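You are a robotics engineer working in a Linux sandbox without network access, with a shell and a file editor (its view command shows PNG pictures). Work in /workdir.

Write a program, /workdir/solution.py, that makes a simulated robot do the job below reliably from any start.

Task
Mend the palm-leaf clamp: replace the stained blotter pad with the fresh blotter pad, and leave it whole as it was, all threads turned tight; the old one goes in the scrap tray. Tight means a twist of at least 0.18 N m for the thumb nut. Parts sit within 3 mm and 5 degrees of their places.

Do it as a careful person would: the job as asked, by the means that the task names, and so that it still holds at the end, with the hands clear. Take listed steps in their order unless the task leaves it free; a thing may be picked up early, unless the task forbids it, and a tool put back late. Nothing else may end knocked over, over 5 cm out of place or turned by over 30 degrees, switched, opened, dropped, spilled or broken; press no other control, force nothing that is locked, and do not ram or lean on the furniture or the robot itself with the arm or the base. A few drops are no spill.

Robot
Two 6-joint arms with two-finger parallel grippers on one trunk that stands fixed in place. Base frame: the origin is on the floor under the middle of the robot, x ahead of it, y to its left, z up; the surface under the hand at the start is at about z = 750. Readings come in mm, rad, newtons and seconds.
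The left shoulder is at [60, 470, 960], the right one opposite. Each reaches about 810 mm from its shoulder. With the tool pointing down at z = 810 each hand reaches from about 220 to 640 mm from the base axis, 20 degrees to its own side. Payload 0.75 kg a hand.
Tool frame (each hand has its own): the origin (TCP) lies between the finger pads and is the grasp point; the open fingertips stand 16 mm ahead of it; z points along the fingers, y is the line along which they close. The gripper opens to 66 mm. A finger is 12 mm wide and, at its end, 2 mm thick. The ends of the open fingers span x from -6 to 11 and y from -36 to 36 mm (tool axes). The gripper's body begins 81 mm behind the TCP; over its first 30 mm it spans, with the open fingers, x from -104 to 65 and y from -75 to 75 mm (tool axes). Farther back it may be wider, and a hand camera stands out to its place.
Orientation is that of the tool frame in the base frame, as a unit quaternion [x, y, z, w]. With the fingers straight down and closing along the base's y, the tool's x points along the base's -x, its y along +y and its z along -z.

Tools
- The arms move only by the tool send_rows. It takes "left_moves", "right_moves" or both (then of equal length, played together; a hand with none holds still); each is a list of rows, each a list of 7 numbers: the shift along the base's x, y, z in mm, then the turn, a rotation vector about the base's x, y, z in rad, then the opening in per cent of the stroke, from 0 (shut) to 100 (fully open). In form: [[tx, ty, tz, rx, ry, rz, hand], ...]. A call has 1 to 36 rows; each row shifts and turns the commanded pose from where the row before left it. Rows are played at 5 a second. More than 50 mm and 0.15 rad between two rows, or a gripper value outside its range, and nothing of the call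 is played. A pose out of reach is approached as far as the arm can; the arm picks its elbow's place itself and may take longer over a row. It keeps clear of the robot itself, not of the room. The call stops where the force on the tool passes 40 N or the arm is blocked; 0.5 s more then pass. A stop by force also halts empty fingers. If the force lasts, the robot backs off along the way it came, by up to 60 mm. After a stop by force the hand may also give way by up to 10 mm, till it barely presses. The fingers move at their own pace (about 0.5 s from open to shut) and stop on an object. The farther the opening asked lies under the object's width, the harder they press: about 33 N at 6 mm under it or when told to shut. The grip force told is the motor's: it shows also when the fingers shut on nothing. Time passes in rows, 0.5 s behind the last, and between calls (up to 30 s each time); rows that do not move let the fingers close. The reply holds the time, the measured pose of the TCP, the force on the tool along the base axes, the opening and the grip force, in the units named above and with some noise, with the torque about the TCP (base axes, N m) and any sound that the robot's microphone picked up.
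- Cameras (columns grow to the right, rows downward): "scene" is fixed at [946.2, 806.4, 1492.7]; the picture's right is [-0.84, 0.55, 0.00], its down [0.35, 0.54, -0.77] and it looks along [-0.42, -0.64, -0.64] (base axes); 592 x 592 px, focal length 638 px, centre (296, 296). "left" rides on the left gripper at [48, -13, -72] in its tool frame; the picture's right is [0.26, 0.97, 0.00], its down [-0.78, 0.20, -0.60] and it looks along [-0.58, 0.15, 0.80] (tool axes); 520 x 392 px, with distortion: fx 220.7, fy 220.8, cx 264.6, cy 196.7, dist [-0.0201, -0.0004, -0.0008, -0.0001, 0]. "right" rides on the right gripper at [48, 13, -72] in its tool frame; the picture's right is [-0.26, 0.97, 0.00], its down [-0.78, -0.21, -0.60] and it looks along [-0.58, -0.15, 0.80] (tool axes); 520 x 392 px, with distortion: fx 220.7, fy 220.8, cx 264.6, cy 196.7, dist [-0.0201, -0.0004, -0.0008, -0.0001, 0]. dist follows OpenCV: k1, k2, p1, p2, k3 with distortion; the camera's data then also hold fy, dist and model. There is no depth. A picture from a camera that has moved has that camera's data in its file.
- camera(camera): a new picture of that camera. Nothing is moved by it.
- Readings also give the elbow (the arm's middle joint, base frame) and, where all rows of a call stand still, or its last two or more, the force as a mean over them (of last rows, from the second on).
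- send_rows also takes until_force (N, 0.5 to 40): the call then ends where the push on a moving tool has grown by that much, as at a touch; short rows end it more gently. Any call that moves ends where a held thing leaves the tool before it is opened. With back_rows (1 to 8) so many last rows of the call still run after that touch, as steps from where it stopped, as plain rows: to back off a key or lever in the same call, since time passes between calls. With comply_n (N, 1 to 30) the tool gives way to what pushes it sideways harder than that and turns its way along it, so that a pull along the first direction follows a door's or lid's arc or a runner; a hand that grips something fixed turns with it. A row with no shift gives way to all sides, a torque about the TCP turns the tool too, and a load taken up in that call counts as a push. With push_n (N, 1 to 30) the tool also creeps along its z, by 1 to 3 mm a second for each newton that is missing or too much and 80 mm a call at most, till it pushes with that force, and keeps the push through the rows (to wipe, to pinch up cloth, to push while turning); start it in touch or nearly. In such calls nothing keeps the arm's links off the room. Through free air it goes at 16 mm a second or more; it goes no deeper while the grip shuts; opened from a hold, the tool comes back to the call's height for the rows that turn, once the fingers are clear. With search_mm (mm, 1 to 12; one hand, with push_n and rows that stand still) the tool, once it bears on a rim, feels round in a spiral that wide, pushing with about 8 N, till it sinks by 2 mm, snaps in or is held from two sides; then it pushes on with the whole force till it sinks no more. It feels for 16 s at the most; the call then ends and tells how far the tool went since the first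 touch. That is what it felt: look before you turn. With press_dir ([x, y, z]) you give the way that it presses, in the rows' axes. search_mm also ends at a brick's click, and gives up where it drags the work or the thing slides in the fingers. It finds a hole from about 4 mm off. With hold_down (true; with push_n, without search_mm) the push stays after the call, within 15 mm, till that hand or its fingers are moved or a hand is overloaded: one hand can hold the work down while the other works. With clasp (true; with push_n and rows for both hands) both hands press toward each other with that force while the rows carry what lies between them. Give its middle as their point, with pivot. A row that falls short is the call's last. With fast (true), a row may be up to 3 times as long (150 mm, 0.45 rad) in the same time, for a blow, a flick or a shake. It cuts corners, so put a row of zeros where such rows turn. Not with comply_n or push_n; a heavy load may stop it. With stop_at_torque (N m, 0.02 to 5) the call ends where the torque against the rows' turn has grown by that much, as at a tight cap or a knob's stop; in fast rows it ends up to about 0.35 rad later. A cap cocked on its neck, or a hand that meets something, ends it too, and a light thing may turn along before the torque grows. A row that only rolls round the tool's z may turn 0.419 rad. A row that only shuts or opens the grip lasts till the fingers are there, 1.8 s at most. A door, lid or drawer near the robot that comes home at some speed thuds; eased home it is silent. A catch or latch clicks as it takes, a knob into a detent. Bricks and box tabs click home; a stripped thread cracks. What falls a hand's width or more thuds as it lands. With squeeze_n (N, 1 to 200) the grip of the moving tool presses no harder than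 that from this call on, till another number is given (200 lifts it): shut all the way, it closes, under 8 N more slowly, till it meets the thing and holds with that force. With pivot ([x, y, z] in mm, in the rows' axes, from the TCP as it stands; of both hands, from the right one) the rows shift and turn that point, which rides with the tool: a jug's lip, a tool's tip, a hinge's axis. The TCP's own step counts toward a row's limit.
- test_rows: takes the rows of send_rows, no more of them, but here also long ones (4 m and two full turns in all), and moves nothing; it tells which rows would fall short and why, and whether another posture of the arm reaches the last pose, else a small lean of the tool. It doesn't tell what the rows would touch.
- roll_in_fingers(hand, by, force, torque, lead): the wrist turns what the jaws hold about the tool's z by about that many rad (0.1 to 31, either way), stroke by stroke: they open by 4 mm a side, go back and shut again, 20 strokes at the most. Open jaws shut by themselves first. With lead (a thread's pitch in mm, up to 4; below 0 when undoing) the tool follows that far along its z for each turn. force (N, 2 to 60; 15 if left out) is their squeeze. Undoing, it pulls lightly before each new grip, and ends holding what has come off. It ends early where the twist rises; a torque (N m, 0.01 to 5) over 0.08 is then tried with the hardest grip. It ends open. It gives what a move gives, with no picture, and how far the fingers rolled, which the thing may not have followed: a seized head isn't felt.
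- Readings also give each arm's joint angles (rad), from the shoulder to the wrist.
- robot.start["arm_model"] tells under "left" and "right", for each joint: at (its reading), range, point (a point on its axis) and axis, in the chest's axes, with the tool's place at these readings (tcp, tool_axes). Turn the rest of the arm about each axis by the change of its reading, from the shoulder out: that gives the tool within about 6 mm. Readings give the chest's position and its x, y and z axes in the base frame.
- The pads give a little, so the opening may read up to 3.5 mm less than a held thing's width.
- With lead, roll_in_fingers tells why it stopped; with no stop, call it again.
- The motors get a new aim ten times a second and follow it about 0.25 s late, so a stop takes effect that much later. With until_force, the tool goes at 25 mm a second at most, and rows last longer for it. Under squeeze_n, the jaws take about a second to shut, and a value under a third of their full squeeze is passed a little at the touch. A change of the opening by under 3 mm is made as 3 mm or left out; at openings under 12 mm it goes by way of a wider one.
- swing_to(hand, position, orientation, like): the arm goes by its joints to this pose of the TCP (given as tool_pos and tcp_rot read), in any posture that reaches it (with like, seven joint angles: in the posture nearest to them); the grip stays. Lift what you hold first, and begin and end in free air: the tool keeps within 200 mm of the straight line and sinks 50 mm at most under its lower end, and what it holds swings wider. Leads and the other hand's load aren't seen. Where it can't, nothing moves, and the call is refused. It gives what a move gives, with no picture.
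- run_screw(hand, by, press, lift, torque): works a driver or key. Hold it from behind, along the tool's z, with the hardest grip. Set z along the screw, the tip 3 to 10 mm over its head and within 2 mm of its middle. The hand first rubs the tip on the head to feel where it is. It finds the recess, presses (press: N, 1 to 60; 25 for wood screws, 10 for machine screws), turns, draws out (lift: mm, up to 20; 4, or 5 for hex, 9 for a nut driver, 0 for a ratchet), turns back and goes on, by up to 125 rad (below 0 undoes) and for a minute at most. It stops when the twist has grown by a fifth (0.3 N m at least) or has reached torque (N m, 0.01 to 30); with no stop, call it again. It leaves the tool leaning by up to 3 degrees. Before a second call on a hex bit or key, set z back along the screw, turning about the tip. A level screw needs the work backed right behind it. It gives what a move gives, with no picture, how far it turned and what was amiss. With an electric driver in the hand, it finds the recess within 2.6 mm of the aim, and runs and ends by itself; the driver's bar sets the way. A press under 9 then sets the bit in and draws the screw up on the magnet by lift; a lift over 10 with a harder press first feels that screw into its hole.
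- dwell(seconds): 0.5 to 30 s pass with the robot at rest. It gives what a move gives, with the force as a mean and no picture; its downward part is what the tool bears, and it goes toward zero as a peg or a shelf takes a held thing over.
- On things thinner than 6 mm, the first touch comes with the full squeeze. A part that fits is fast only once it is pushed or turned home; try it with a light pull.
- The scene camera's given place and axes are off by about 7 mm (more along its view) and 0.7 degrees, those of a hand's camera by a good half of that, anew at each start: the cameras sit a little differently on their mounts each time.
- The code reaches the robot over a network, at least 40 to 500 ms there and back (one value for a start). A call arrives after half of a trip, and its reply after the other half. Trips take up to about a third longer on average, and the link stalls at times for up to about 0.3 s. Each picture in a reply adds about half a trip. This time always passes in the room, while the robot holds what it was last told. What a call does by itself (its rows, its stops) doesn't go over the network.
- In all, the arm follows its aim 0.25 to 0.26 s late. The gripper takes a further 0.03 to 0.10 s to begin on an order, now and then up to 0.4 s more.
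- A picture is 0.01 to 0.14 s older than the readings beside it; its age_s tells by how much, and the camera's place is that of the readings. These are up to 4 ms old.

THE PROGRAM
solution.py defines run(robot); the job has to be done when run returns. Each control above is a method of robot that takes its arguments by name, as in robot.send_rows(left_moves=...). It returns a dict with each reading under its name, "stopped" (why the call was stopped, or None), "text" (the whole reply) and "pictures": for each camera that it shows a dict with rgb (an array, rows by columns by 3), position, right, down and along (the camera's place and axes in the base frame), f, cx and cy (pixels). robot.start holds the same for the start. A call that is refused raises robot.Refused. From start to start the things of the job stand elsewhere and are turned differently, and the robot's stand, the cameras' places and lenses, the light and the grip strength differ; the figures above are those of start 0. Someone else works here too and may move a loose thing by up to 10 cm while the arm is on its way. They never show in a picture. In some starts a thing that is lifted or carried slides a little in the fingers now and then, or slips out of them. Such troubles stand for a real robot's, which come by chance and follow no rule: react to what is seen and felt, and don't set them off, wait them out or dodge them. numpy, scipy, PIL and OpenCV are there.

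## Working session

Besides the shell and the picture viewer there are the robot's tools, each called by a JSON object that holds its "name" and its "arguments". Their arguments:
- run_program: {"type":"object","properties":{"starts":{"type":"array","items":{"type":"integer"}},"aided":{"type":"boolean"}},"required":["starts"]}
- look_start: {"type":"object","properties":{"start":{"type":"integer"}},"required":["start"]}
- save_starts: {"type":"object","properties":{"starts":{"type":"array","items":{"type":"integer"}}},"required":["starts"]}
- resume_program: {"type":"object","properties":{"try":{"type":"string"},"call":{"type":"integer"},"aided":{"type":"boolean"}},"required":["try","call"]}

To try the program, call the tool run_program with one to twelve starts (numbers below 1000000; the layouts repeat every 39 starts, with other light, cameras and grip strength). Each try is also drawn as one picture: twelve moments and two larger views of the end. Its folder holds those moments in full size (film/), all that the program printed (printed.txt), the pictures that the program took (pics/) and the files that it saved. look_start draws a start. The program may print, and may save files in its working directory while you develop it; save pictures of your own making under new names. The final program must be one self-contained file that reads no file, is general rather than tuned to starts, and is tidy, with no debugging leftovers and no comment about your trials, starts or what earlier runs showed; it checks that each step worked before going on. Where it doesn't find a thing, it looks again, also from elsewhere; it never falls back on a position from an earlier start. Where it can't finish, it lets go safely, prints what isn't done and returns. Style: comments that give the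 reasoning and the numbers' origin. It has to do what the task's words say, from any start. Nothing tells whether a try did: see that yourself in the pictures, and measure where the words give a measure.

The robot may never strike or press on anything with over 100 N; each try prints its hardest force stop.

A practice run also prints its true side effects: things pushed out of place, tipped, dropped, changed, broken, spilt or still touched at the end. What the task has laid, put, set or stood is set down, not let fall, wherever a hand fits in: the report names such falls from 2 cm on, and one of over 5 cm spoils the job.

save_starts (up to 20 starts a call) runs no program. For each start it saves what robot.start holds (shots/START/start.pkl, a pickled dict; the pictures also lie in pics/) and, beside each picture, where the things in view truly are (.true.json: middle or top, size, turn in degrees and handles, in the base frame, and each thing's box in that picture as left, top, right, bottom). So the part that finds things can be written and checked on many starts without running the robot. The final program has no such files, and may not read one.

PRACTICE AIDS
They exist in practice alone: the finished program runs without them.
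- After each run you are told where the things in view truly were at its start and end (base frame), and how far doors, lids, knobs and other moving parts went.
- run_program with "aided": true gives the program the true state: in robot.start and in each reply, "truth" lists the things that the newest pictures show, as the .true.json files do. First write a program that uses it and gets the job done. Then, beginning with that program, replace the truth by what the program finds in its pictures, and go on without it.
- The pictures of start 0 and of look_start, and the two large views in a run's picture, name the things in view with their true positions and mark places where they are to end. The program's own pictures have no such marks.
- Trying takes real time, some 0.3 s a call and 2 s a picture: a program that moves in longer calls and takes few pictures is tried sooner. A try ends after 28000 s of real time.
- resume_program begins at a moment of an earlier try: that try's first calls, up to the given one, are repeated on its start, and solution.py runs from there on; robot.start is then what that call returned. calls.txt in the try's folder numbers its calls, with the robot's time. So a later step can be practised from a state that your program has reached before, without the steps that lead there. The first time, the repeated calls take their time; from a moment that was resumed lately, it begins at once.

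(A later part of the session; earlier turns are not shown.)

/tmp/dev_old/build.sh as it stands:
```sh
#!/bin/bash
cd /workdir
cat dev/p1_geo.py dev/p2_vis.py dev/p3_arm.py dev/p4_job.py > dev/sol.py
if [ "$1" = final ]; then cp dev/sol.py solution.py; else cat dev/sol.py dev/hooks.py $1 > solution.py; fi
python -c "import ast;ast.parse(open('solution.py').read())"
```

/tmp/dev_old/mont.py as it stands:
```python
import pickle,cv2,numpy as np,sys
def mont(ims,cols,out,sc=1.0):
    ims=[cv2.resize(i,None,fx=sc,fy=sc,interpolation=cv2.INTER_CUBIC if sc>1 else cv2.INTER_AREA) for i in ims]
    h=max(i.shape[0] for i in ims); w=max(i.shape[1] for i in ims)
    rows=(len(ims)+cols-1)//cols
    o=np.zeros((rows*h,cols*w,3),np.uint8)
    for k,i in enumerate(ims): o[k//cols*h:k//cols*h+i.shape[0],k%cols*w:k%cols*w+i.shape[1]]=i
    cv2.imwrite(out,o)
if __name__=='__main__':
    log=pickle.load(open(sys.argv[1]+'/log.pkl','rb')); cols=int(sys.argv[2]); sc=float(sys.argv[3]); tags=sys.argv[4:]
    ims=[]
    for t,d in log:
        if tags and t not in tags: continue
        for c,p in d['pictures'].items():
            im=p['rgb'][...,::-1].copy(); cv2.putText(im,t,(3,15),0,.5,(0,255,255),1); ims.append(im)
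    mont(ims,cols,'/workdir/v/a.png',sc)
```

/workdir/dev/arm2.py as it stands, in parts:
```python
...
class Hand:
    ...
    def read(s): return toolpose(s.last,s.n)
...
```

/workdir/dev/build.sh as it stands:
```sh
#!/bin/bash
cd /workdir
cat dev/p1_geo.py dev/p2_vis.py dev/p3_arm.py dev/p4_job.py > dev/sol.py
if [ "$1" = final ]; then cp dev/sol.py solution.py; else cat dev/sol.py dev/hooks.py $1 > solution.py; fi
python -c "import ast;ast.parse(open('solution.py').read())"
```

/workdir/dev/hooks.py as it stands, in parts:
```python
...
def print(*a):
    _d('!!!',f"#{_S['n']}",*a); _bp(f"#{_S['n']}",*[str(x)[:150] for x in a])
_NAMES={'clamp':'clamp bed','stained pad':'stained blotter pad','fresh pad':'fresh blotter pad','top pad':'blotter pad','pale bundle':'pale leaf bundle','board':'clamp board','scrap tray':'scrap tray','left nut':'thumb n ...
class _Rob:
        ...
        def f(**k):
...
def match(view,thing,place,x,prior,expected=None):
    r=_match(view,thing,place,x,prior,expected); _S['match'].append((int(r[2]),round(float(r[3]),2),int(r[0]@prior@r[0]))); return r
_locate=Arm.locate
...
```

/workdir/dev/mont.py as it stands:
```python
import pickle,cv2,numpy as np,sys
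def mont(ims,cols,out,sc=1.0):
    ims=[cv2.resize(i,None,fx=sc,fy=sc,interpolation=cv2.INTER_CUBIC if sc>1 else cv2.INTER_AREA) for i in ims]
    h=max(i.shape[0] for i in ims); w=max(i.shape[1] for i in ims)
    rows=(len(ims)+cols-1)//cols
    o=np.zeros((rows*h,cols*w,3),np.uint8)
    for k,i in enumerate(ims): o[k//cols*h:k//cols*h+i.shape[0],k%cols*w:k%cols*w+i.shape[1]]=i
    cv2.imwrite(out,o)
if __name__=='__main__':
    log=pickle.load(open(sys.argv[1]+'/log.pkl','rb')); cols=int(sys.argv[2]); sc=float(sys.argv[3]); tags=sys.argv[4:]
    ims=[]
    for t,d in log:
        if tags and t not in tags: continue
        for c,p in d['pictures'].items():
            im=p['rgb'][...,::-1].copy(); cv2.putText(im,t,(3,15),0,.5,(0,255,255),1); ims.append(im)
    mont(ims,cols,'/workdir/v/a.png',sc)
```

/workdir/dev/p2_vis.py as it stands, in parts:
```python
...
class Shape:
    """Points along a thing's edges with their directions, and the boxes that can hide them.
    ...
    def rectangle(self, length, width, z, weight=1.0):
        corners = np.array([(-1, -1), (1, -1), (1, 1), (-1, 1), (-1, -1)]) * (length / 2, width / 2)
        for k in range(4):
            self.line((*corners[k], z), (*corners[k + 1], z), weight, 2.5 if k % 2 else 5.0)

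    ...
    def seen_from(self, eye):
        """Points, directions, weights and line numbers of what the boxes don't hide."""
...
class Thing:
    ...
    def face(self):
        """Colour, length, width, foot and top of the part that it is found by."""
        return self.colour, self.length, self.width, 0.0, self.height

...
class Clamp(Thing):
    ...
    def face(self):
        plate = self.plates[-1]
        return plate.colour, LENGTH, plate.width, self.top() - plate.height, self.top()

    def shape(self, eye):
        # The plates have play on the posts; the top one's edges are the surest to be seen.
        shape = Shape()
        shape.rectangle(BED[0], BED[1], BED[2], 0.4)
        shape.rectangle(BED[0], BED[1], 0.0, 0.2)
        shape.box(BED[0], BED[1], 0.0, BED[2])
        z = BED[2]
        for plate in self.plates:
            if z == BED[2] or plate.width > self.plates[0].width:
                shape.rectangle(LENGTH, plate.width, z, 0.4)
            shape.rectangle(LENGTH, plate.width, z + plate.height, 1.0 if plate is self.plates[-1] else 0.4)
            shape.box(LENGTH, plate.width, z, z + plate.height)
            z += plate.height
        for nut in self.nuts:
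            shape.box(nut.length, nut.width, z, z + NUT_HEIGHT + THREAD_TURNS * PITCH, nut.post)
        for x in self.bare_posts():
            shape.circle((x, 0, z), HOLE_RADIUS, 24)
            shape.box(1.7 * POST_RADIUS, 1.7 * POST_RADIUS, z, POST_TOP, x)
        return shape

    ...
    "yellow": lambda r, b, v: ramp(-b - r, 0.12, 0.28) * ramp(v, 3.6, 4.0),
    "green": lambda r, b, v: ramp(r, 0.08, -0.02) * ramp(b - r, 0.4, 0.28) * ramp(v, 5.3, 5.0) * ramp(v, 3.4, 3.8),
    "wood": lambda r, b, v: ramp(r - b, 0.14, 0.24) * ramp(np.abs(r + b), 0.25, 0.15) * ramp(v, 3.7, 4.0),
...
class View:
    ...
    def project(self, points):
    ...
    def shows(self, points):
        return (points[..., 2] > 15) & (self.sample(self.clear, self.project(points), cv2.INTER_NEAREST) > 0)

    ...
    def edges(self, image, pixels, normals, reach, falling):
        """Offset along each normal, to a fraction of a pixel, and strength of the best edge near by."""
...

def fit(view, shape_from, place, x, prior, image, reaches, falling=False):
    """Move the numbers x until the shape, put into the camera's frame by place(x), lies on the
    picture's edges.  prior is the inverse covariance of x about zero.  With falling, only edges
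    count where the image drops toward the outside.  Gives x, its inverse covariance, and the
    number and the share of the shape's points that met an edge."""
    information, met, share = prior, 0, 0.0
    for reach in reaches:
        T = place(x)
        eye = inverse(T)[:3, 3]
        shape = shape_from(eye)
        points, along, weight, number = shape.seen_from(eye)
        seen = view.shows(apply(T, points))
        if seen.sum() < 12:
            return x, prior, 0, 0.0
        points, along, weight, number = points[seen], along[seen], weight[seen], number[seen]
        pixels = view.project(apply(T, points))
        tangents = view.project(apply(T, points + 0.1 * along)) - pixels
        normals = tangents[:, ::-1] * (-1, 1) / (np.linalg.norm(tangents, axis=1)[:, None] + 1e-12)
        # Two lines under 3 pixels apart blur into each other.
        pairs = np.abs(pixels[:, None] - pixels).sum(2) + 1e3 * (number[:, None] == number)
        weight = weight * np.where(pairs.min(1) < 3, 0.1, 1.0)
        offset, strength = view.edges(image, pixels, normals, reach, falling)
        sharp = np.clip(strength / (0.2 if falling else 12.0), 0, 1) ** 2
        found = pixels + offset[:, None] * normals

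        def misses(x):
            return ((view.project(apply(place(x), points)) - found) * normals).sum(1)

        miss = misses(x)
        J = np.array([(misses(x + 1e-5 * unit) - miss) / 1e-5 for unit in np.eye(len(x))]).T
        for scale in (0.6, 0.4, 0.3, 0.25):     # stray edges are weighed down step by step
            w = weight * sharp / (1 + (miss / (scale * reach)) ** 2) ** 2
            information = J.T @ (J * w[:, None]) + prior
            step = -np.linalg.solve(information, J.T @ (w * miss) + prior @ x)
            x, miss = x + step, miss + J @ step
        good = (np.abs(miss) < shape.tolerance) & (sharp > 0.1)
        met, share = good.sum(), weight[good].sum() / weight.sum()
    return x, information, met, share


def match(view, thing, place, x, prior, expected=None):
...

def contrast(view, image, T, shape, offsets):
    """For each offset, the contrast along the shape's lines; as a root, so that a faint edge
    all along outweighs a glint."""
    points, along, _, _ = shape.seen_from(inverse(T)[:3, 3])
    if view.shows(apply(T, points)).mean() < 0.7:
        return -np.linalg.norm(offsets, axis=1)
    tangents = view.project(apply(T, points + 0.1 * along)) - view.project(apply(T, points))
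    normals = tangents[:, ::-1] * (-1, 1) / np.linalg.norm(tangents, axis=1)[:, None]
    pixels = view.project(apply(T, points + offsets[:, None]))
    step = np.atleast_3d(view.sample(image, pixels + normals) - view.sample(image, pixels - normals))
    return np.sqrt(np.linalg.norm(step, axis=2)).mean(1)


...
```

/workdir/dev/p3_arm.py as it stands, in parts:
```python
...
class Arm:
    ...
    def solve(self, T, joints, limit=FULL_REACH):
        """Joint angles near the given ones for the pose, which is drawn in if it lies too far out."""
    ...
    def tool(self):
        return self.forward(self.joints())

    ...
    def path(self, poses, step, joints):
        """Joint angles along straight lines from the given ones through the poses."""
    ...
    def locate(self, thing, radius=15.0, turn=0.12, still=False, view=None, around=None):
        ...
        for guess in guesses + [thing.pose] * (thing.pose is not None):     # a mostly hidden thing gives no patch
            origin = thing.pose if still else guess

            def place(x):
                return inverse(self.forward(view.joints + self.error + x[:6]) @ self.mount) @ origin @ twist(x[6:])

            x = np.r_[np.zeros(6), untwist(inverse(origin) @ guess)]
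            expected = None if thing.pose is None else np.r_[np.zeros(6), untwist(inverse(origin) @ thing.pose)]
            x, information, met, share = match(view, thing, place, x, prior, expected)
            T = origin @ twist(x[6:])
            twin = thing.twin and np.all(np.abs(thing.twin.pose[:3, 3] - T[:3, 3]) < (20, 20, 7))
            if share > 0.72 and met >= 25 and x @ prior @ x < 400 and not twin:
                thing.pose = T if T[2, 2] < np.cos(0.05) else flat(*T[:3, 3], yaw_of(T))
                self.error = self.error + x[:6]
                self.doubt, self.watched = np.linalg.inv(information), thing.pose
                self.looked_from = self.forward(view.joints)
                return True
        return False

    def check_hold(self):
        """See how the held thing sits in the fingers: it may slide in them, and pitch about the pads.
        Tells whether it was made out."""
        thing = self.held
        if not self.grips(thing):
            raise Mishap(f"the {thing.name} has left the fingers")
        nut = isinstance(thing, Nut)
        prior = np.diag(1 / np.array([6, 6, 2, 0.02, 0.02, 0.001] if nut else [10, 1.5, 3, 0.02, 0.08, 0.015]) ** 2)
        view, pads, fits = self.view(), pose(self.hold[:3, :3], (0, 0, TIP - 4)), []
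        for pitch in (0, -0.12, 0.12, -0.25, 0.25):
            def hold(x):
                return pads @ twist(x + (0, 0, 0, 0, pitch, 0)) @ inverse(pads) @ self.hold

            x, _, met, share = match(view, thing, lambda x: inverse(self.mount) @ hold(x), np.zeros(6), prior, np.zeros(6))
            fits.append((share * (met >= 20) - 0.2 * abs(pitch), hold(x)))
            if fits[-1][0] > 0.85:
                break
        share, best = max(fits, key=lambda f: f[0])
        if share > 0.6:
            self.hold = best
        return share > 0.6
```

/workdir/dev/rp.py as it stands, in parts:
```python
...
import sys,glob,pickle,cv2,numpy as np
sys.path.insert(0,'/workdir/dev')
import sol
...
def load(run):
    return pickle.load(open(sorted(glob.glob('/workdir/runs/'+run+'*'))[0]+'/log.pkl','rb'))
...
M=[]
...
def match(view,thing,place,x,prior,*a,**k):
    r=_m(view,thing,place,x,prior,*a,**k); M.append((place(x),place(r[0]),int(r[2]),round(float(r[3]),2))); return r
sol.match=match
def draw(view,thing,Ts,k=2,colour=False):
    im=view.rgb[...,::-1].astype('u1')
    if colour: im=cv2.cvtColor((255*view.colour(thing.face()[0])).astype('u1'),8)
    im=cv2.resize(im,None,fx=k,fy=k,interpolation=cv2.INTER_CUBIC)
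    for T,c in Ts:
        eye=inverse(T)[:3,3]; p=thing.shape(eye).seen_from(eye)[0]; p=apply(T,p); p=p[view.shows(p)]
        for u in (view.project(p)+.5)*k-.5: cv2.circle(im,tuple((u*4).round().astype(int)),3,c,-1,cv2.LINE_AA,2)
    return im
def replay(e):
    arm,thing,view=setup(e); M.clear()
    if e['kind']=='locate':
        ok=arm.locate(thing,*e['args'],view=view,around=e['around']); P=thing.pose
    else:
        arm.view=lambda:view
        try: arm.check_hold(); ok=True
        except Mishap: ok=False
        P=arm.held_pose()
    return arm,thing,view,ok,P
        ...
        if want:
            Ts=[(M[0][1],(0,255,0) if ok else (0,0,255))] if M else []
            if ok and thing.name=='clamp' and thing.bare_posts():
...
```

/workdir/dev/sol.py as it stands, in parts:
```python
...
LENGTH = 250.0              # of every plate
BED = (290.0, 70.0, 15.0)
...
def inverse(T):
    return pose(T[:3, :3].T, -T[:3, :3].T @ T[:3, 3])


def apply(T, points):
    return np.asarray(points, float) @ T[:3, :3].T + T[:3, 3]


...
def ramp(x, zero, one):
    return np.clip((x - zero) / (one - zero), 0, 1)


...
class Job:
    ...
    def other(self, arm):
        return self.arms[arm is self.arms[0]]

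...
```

View /workdir/v/a.png

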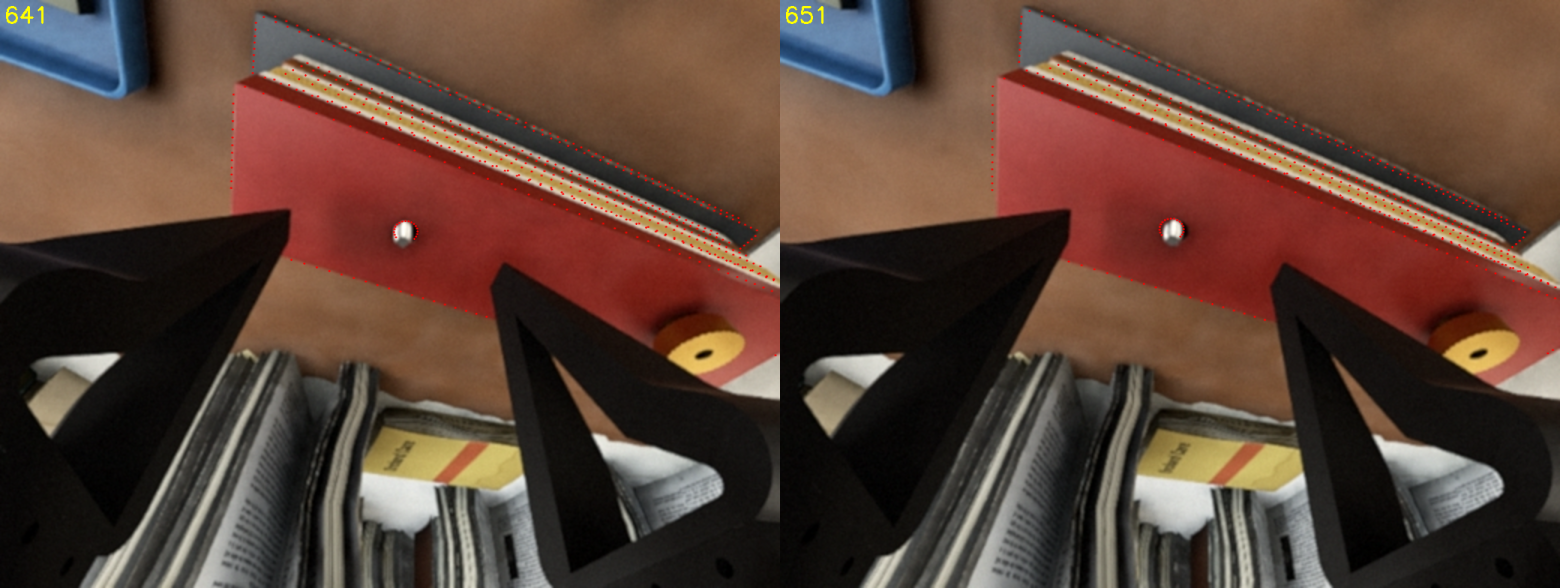

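```bash
cd /workdir
python - <<'E'
import re
p='/workdir/dev/p2_vis.py'; s=open(p).read()
s=s.replace('''    "green": lambda r, b, v: ramp(r, 0.08, -0.02) * ramp(b - r, 0.4, 0.28) * ramp(v, 5.3, 5.0) * ramp(v, 3.4, 3.8),''',
'''    "green": lambda r, b, v: ramp(r + b, -0.04, -0.09) * ramp(np.abs(r - b), 0.3, 0.2) * ramp(v, 3.4, 3.8),''')
s=s.replace('''        # The plates have play on the posts; the top one's edges are the surest to be seen.
        shape = Shape()
        shape.rectangle(BED[0], BED[1], BED[2], 0.4)
        shape.rectangle(BED[0], BED[1], 0.0, 0.2)''','''        # The plates have play on the posts, so the top one decides; its edges are the surest to be seen.
        shape = Shape()
        shape.rectangle(BED[0], BED[1], BED[2], 0.3)
        shape.rectangle(BED[0], BED[1], 0.0, 0.15)''')
s=s.replace('''                shape.rectangle(LENGTH, plate.width, z, 0.4)
            shape.rectangle(LENGTH, plate.width, z + plate.height, 1.0 if plate is self.plates[-1] else 0.4)''','''                shape.rectangle(LENGTH, plate.width, z, 0.6 if plate is self.plates[-1] else 0.15)
            shape.rectangle(LENGTH, plate.width, z + plate.height, 1.0 if plate is self.plates[-1] else 0.15)''')
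old=s[s.index('def fit(view'):s.index('def contrast(')]
new='''def fit(view, shape_from, place, x, prior, image, reaches, falling=False):
    """Move the numbers x until the shape, put into the camera's frame by place(x), lies on the
    picture's edges.  The last six of x are the shape's own, and prior is the inverse covariance
    of x about zero.  With falling, only edges count where the image drops toward the outside.
    Gives x, its inverse covariance, and the shares of the shape's main lines that met an edge:
    of those that tell where it lies lengthwise, and of those that tell it crosswise."""
    for reach in reaches:
        T = place(x)
        eye = inverse(T)[:3, 3]
        shape = shape_from(eye)
        points, along, weight, number = shape.seen_from(eye)
        seen = view.shows(apply(T, points))
        if np.sum(weight[seen] >= 1) < 20:
            return x, prior, np.zeros(2)
        points, along, weight, number = points[seen], along[seen], weight[seen], number[seen]
        pixels = view.project(apply(T, points))
        tangents = view.project(apply(T, points + 0.1 * along)) - pixels
        normals = tangents[:, ::-1] * (-1, 1) / (np.linalg.norm(tangents, axis=1)[:, None] + 1e-12)
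        # Two lines under 3 pixels apart blur into each other.
        pairs = np.abs(pixels[:, None] - pixels).sum(2) + 1e3 * (number[:, None] == number)
        main, weight = weight >= 1, weight * np.where(pairs.min(1) < 3, 0.1, 1.0)
        offset, strength = view.edges(image, pixels, normals, reach, falling)
        sharp = np.clip(strength / (0.2 if falling else 12.0), 0, 1) ** 2
        found = pixels + offset[:, None] * normals

        def misses(x):
            return ((view.project(apply(place(x), points)) - found) * normals).sum(1)

        miss = misses(x)
        J = np.array([(misses(x + 1e-5 * unit) - miss) / 1e-5 for unit in np.eye(len(x))]).T
        for scale in (0.6, 0.4, 0.3, 0.25):     # stray edges are weighed down step by step
            w = weight * sharp / (1 + (miss / (scale * reach)) ** 2) ** 2
            information = J.T @ (J * w[:, None]) + prior
            step = -np.linalg.solve(information, J.T @ (w * miss) + prior @ x)
            x, miss = x + step, miss + J @ step
    say = np.abs(J[:, -6:-4]) * (main * weight)[:, None]
    met = (np.abs(miss) < shape.tolerance) & (sharp > 0.1)
    return x, information, met @ say / (say.sum(0) + 0.5)


def match(view, thing, place, x, prior, expected=None):
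    """Fit first to the border of the thing's colour, which can't be mistaken from far off, then
    to all its edges, which are exact but lie close together.  A long thing's far end hardly tells
    where it lies lengthwise, and the near hole draws the fit in from 2 mm only, so several starts
    are tried, also round the expected x.  Gives x, its inverse covariance and a score up to 1."""
    colour = cv2.GaussianBlur(view.colour(thing.face()[0]), (0, 0), 0.7)
    x, _, border = fit(view, thing.outline, place, x, prior / 4, colour, (24, 12, 6, 4), True)
    lengthwise, starts, fits = np.eye(len(x))[-6], [x], []
    if expected is not None:
        starts += [expected, x + (expected - x) * lengthwise]
    for shift in [0] if isinstance(thing, Nut) else [0, -3, 3, -6, 6, -10, 10]:
        for start in starts:
            fits.append(fit(view, thing.shape, place, start + shift * lengthwise, prior, view.rgb, (4, 3, 2, 2)))
        if max(shares.min() for *_, shares in fits) > 0.9:
            break
    x, information, shares = max(fits, key=lambda f: f[2].sum() - f[0] @ prior @ f[0] / 200)
    DBG.append((shares.round(2), border.round(2)))
    return x, information, min(*shares, border[1] + (0.1 if isinstance(thing, Nut) else 0.35))


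DBG = []
'''
s=s.replace(old,new)
open(p,'w').write(s)
p='/workdir/dev/p3_arm.py'; s=open(p).read()
s=s.replace("x, information, met, share = match(view, thing, place, x, prior, expected)","x, information, score = match(view, thing, place, x, prior, expected)")
s=s.replace("if share > 0.72 and met >= 25 and x @ prior @ x < 400 and not twin:","if score > 0.6 and x @ prior @ x < 200 and not twin:")
s=s.replace("x, _, met, share = match(view, thing, lambda x: inverse(self.mount) @ hold(x), np.zeros(6), prior, np.zeros(6))\n            fits.append((share * (met >= 20) - 0.2 * abs(pitch), hold(x)))","x, _, score = match(view, thing, lambda x: inverse(self.mount) @ hold(x), np.zeros(6), prior, np.zeros(6))\n            fits.append((score - 0.2 * abs(pitch), hold(x)))")
s=s.replace('''        share, best = max(fits, key=lambda f: f[0])
        if share > 0.6:
            self.hold = best
        return share > 0.6''','''        score, best = max(fits, key=lambda f: f[0])
        if score > 0.6:
            self.hold = best
        return score > 0.6''')
open(p,'w').write(s)
p='/workdir/dev/hooks.py'; s=open(p).read()
s=s.replace("_S['match'].append((int(r[2]),round(float(r[3]),2),int(r[0]@prior@r[0])))","_S['match'].append((round(float(r[2]),2),int(r[0]@prior@r[0])))")
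open(p,'w').write(s)
p='/workdir/dev/rp.py'; s=open(p).read()
s=s.replace("M.append((place(x),place(r[0]),int(r[2]),round(float(r[3]),2)))","M.append((place(x),place(r[0]),round(float(r[2]),2),int(r[0]@prior@r[0])))")
s=s.replace("        try: arm.check_hold(); ok=True\n","        try: ok=arm.check_hold()\n")
s=s.replace("Ts=[(M[0][1],(0,255,0) if ok else (0,0,255))] if M else []","Ts=[(max(M,key=lambda m:m[2])[1],(0,255,0) if ok else (0,0,255))] if M else []")
open(p,'w').write(s)
E
cat > dev/ev.py <<'E'
"""ev.py OUT RUN... : replay all sightings, compare with logged result and truth"""
import sys; sys.path.insert(0,'/workdir/dev')
from rp import *
import time
NAMES={'clamp':'clamp bed','stained pad':'stained blotter pad','fresh pad':'fresh blotter pad','top pad':'blotter pad','pale bundle':'pale leaf bundle','board':'clamp board','scrap tray':'scrap tray','left nut':'thumb nut','right nut':'thumb nut'}
out=open(sys.argv[1],'w')
for run in sys.argv[2:]:
    last=None
    for e in load(run):
        arm0,thing0=pickle.loads(e['state'])
        if isinstance(thing0,Nut):
            last=(last or 0)+1
            if last%4: continue
        DBG=getattr(sol,'DBG',[]); DBG.clear(); t0=time.process_time()
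        arm,thing,view,ok,P=replay(e)
        old=e['pose'] if e['kind']=='locate' else arm.tool()@e['hold']
        d=np.zeros(3) if P is None or old is None else (inverse(old)@P)[:3,3]
        tr=[t for t in e['truth'] or [] if t['name']==NAMES.get(thing.name) and 'centre' in t]
        dt=min([np.linalg.norm(np.array(t['centre'][:2])-P[:2,3]) for t in tr]) if tr and P is not None else -1
        print(run,e['n'],e['kind'],thing.name.replace(' ','_'),'old',e.get('ok'),'new',ok,'score',max([m[2] for m in M]+[0]),'d',*d.round(1),'true',round(dt,1),'t',round(time.process_time()-t0,1),[(*a,*b) for a,b in DBG][:3].__repr__().replace('np.float64',''),file=out,flush=True)
E
dev/build.sh; (OMP_NUM_THREADS=1 timeout 560 python dev/ev.py /tmp/ev1.txt 025_start16 025_start14 025_start0 025_start22 &  OMP_NUM_THREADS=1 timeout 560 python dev/ev.py /tmp/ev2.txt 025_start11 025_start2 025_start30 025_start1; wait); wc -l /tmp/ev?.txt
```

```text
  217 /tmp/ev1.txt
  471 /tmp/ev2.txt
  688 total
```

```bash
cd /workdir && cat /tmp/ev1.txt /tmp/ev2.txt | awk '{ if ($10<0.75 || ($12^2+$13^2+$14^2)>1.5 || $6=="False") print }' | cut -c1-200; cat /tmp/ev?.txt | awk '{print $1}' | uniq -c
```

```text
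025_start16 8 locate clamp old True new False score 0.54 d 4.4 1.5 -0.0 true 4.7 t 3.0 [((0.54), (0.99), (0.89), (0.99)), ((0.53), (0.99), (0.9), (0.99))]
025_start16 216 locate clamp old True new True score 0.71 d 0.0 0.0 0.0 true 4.9 t 0.7 [((0.71), (0.88), (0.96), (0.99))]
025_start16 269 locate clamp old False new True score 0.98 d -1.3 5.0 0.0 true 3.2 t 0.2 [((0.98), (1.0), (0.85), (0.96))]
025_start16 270 locate clamp old False new True score 0.98 d -1.5 4.9 0.0 true 3.3 t 0.4 [((0.98), (1.0), (0.91), (0.98))]
025_start16 274 locate clamp old True new True score 0.85 d 66.7 0.2 -0.0 true 4.5 t 0.8 [((0.85), (0.99), (0.96), (0.98))]
025_start16 276 locate clamp old False new False score 0.39 d 0.0 0.0 0.0 true 71.0 t 1.4 [((0.39), (0.66), (0.15), (0.81)), ((0.39), (0.68), (0.15), (0.81))]
025_start16 277 locate clamp old False new True score 0.98 d 69.1 -1.5 -0.0 true 1.9 t 0.3 [((0.98), (0.99), (0.98), (0.79))]
025_start16 281 locate clamp old True new True score 0.87 d 67.5 -0.0 -0.0 true 2.7 t 0.3 [((0.98), (1.0), (0.97), (0.52))]
025_start16 283 locate clamp old False new False score 0.53 d 0.0 0.0 0.0 true 70.1 t 1.5 [((0.53), (0.69), (0.15), (0.83)), ((0.53), (0.69), (0.14), (0.83))]
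025_start16 284 locate clamp old False new True score 0.92 d 67.7 -0.8 -0.0 true 2.3 t 0.3 [((0.92), (1.0), (0.97), (0.8))]
025_start16 288 locate clamp old True new True score 0.87 d 64.4 -0.6 -0.0 true 3.1 t 0.3 [((0.98), (1.0), (0.98), (0.52))]
025_start16 290 locate clamp old False new False score 0.43 d 0.0 0.0 0.0 true 67.4 t 1.5 [((0.43), (0.72), (0.15), (0.79)), ((0.42), (0.71), (0.15), (0.79))]
025_start16 291 locate clamp old False new True score 0.99 d 65.2 -1.0 -0.0 true 2.2 t 0.3 [((0.99), (1.0), (0.99), (0.81))]
025_start16 295 locate clamp old False new True score 0.98 d 64.7 0.1 -0.0 true 3.1 t 0.3 [((0.98), (0.99), (0.97), (0.69))]
025_start16 311 locate scrap_tray old True new True score 0.69 d 0.0 -0.0 0.0 true 6.7 t 0.4 [((0.69), (0.92), (0.91), (0.98))]
025_start16 318 locate fresh_pad old False new False score 0.19 d 0.0 0.0 0.0 true 62.9 t 0.9 [((0.19), (0.7), (0.03), (0.79)), ((0.19), (0.66), (0.02), (0.77))]
025_start16 339 locate clamp old False new True score 0.95 d 1.0 -4.4 -0.0 true 4.3 t 0.1 [((0.95), (1.0), (0.94), (0.88))]
025_start16 340 locate clamp old False new True score 0.96 d 1.0 -4.4 -0.0 true 4.3 t 0.1 [((0.96), (1.0), (0.94), (0.87))]
025_start16 341 locate clamp old False new True score 0.99 d 0.0 -3.3 -0.0 true 3.7 t 0.3 [((0.99), (1.0), (0.94), (0.88))]
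025_start16 345 locate clamp old False new True score 0.98 d 0.1 -3.2 -0.0 true 3.6 t 0.3 [((0.98), (1.0), (0.26), (0.86))]
025_start16 384 locate clamp old False new False score 0.12 d 0.0 0.0 0.0 true 5.4 t 1.4 [((0.09), (0.42), (0.08), (0.39)), ((0.12), (0.17), (0.04), (0.09))]
025_start16 388 locate fresh_pad old True new True score 0.7 d 1.8 -8.4 -10.9 true 7.2 t 1.6 [((0.39), (0.7), (0.24), (0.48)), ((0.16), (0.69), (0.24), (0.49)), ((0.98), (1.0), (0.11), (0.35))]
025_start16 441 hold fresh_pad old None new True score 0.82 d 1.3 0.0 0.1 true 4.2 t 1.2 [((0.74), (0.92), (0.49), (0.97)), ((0.74), (0.92), (0.15), (0.99)), ((0.82), (0.91), (0.5), (0.97))]
025_start16 648 locate clamp old True new True score 0.67 d 0.1 0.0 0.0 true 3.8 t 1.4 [((0.67), (0.89), (0.98), (0.92))]
025_start0 23 locate clamp old True new False score 0.29 d 0.2 0.0 0.0 true 4.6 t 3.9 [((0.29), (0.99), (0.97), (0.99)), ((0.29), (0.99), (0.97), (0.99))]
025_start0 25 locate scrap_tray old True new True score 0.75 d -6.9 -0.0 -0.0 true 3.4 t 0.4 [((0.75), (0.95), (0.95), (0.97))]
025_start22 6 locate clamp old True new True score 0.98 d -5.5 -1.9 0.0 true 20.9 t 0.3 [((0.98), (0.99), (0.98), (0.96))]
025_start22 11 locate clamp old True new True score 0.92 d -1.9 -2.0 0.0 true 3.2 t 0.4 [((0.92), (0.99), (0.98), (0.95))]
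025_start22 13 locate clamp old True new True score 0.94 d 3.0 7.7 -0.0 true 10.0 t 0.2 [((0.94), (0.98), (0.99), (0.99))]
025_start22 27 locate scrap_tray old True new True score 0.92 d -2.5 -0.3 -0.0 true 1.8 t 0.2 [((0.94), (0.92), (0.97), (0.98))]
025_start11 6 locate clamp old True new True score 0.73 d -0.1 2.4 -0.0 true 1.2 t 0.7 [((0.73), (0.97), (0.72), (0.9))]
025_start11 23 locate clamp old True new False score 0.0 d 0.2 -0.0 0.0 true 4.8 t 0.1 [((0.0), (0.0), (0.0), (0.0))]
025_start11 361 locate scrap_tray old True new True score 0.63 d -0.0 -0.0 0.0 true 1.6 t 0.4 [((0.63), (0.98), (0.91), (0.98))]
025_start11 531 locate clamp old True new True score 0.79 d 2.5 0.4 0.0 true 5.2 t 0.6 [((0.79), (0.93), (0.96), (0.98))]
025_start11 641 locate clamp old False new True score 0.95 d 0.9 -0.7 -0.0 true 4.6 t 0.3 [((0.95), (0.98), (0.98), (0.99))]
025_start11 642 locate clamp old False new True score 0.94 d 0.8 -0.7 -0.0 true 4.7 t 0.2 [((0.94), (0.96), (0.98), (0.99))]
025_start11 643 locate clamp old False new True score 0.94 d 0.8 -0.7 -0.0 true 4.7 t 0.4 [((0.94), (0.96), (0.98), (0.99))]
025_start11 651 locate clamp old False new True score 0.92 d 0.5 -0.8 -0.0 true 4.7 t 0.2 [((0.92), (0.96), (0.98), (0.99))]
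025_start11 652 locate clamp old False new True score 0.71 d 0.8 -0.9 -0.0 true 4.4 t 1.6 [((0.71), (0.94), (0.98), (0.99))]
025_start11 653 locate clamp old False new True score 0.89 d 0.3 -1.1 -0.0 true 4.9 t 1.7 [((0.89), (0.95), (0.98), (0.99))]
025_start11 661 locate clamp old False new True score 0.87 d 0.4 -0.7 -0.0 true 4.7 t 1.6 [((0.87), (0.96), (0.98), (0.99))]
025_start11 662 locate clamp old False new True score 0.89 d 0.3 -0.7 -0.0 true 4.9 t 1.6 [((0.89), (0.95), (0.98), (0.99))]
025_start11 663 locate clamp old False new True score 0.95 d 0.2 -0.6 -0.0 true 4.9 t 0.4 [((0.95), (0.98), (0.98), (0.99))]
025_start11 671 locate clamp old False new True score 0.96 d 0.5 -0.8 -0.0 true 4.9 t 0.7 [((0.97), (0.96), (0.98), (0.99))]
025_start11 672 locate clamp old False new True score 0.86 d 0.2 -0.8 -0.0 true 5.2 t 1.6 [((0.86), (0.97), (0.98), (0.99))]
025_start11 673 locate clamp old False new True score 0.9 d 0.9 -0.8 -0.0 true 4.5 t 1.7 [((0.9), (0.95), (0.98), (0.99))]
025_start11 677 locate clamp old True new True score 0.7 d -0.0 -0.1 0.0 true 5.0 t 1.7 [((0.7), (0.88), (0.99), (0.99))]
025_start11 681 locate clamp old False new True score 0.89 d -0.2 -1.0 -0.0 true 5.4 t 1.6 [((0.89), (0.97), (0.98), (0.99))]
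025_start11 682 locate clamp old False new True score 0.92 d 0.6 -1.0 -0.0 true 4.5 t 0.7 [((0.92), (0.96), (0.98), (0.99))]
025_start11 683 locate clamp old False new True score 0.91 d 0.3 -0.9 -0.0 true 4.9 t 0.4 [((0.91), (0.95), (0.98), (0.99))]
025_start11 691 locate clamp old False new True score 0.84 d 0.0 -1.1 0.0 true 5.3 t 1.6 [((0.84), (0.96), (0.98), (0.99))]
025_start11 692 locate clamp old False new True score 0.78 d 0.1 -1.1 0.0 true 5.2 t 1.6 [((0.78), (0.96), (0.98), (0.99))]
025_start11 693 locate clamp old False new True score 0.78 d -0.0 -1.1 0.0 true 5.3 t 1.7 [((0.78), (0.95), (0.98), (0.99))]
025_start2 21 locate clamp old True new False score 0.33 d -0.3 0.7 -0.0 true 8.1 t 2.3 [((0.33), (0.95), (0.95), (0.81)), ((0.33), (0.95), (0.95), (0.81))]
025_start2 23 locate clamp old True new False score 0.0 d 0.3 0.1 0.0 true 7.5 t 0.5 [((0.0), (0.0), (0.17), (0.97)), ((0.0), (0.0), (0.17), (0.97))]
025_start2 281 locate clamp old True new True score 0.74 d 0.0 0.0 -0.0 true 6.5 t 0.7 [((0.74), (0.9), (0.95), (1.0))]
025_start2 359 locate scrap_tray old True new False score 0.58 d -9.1 7.8 0.0 true 11.2 t 0.2 [((0.92), (0.97), (0.88), (0.23)), ((0.92), (0.97), (0.88), (0.23))]
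025_start2 363 locate scrap_tray old True new True score 0.85 d -6.2 1.3 0.0 true 4.3 t 0.4 [((0.85), (0.92), (0.91), (0.96))]
025_start2 509 locate clamp old True new True score 0.69 d 0.0 0.1 -0.0 true 6.7 t 1.2 [((0.69), (0.86), (0.97), (0.99))]
025_start2 511 locate clamp old True new True score 0.71 d -0.5 -0.1 0.0 true 6.8 t 1.1 [((0.71), (0.93), (0.96), (0.99))]
025_start2 524 hold left_nut old None new True score 0.72 d 1.4 -0.4 -0.4 true 6.4 t 0.1 [((0.99), (0.99), (0.76), (0.59)), ((0.85), (0.9), (0.77), (0.62)), ((0.78), (0.9), (0.72), (0.56))]
025_start2 617 locate clamp old True new True score 0.71 d -0.0 0.0 0.0 true 6.7 t 1.2 [((0.71), (0.97), (0.98), (0.99))]
025_start2 635 locate clamp old True new True score 0.74 d -0.7 -0.0 -0.0 true 7.8 t 1.2 [((0.74), (0.95), (0.98), (0.99))]
025_start2 675 locate right_nut old True new True score 0.62 d 0.4 -0.4 -0.2 true 5.4 t 0.1 [((0.99), (0.99), (0.18), (0.52))]
025_start30 21 locate clamp old False new False score 0.0 d 0.0 0.0 0.0 true 7.3 t 0.1 [((0.0), (0.0), (0.0), (0.0))]
025_start30 218 locate clamp old True new True score 0.77 d 2.1 0.4 0.0 true 7.1 t 0.7 [((0.77), (0.87), (0.96), (0.98))]
025_start30 293 locate scrap_tray old True new True score 0.64 d -0.7 2.6 -0.0 true 2.9 t 0.4 [((0.82), (0.64), (0.93), (0.88))]
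025_start30 297 locate scrap_tray old True new True score 0.67 d -0.0 0.0 0.0 true 1.3 t 0.4 [((0.67), (0.99), (0.8), (0.98))]
025_start30 321 locate fresh_pad old True new True score 0.67 d 0.0 0.0 0.0 true 1.3 t 0.5 [((0.67), (0.94), (0.93), (1.0))]
025_start1 23 locate clamp old True new True score 0.96 d -1.2 0.9 -0.0 true 3.2 t 0.3 [((0.96), (0.97), (0.96), (0.95))]
    150 025_start16
     34 025_start14
     13 025_start0
     20 025_start22
    147 025_start11
    127 025_start2
    138 025_start30
     59 025_start1
```

```bash
cd /workdir && cat > dev/rq.py <<'E'
"""rq.py cols scale RUN:n,n,nc ... : overlays from several runs"""
import sys; sys.path.insert(0,'/workdir/dev')
from rp import *
ims=[]
for spec in sys.argv[3:]:
    run,ns=spec.split(':'); log={e['n']:e for e in load(run)}
    for n in ns.split(','):
        arm,thing,view,ok,P=replay(log[int(n.rstrip('c'))]); print(run,n,thing.name,ok,[m[2:] for m in M],getattr(sol,'DBG',[])[-1:])
        Ts=[(max(M,key=lambda m:m[2])[1],(0,255,0) if ok else (0,0,255))] if M else []
        im=draw(view,thing,Ts,colour=n.endswith('c')); cv2.putText(im,run[4:]+' '+n,(5,30),0,1,(0,255,255),2); ims.append(im)
mont(ims,int(sys.argv[1]),'/workdir/v/a.png',float(sys.argv[2])/2)
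E
python dev/rq.py 3 1.2 025_start16:8,384,388 025_start0:23 025_start2:21,23,359,363,675
```

```text
025_start16 8 clamp False [(0.54, 0), (0.53, 0)] [(array([0.53, 0.99]), array([0.9 , 0.99]))]
025_start16 384 clamp False [(0.09, 1), (0.12, 0)] [(array([0.12, 0.17]), array([0.04, 0.09]))]
025_start16 388 fresh pad True [(0.39, 0), (0.16, 0), (0.7, 30)] [(array([0.98, 1.  ]), array([0.11, 0.35]))]
025_start0 23 clamp False [(0.29, 0), (0.29, 0)] [(array([0.29, 0.99]), array([0.97, 0.99]))]
025_start2 21 clamp False [(0.33, 2), (0.33, 2)] [(array([0.33, 0.95]), array([0.95, 0.81]))]
025_start2 23 clamp False [(0.0, 0), (0.0, 0)] [(array([0., 0.]), array([0.17, 0.97]))]
025_start2 359 scrap tray False [(0.58, 2), (0.58, 2)] [(array([0.92, 0.97]), array([0.88, 0.23]))]
025_start2 363 scrap tray True [(0.85, 2)] [(array([0.85, 0.92]), array([0.91, 0.96]))]
025_start2 675 right nut True [(0.62, 2)] [(array([0.99, 0.99]), array([0.18, 0.52]))]
```

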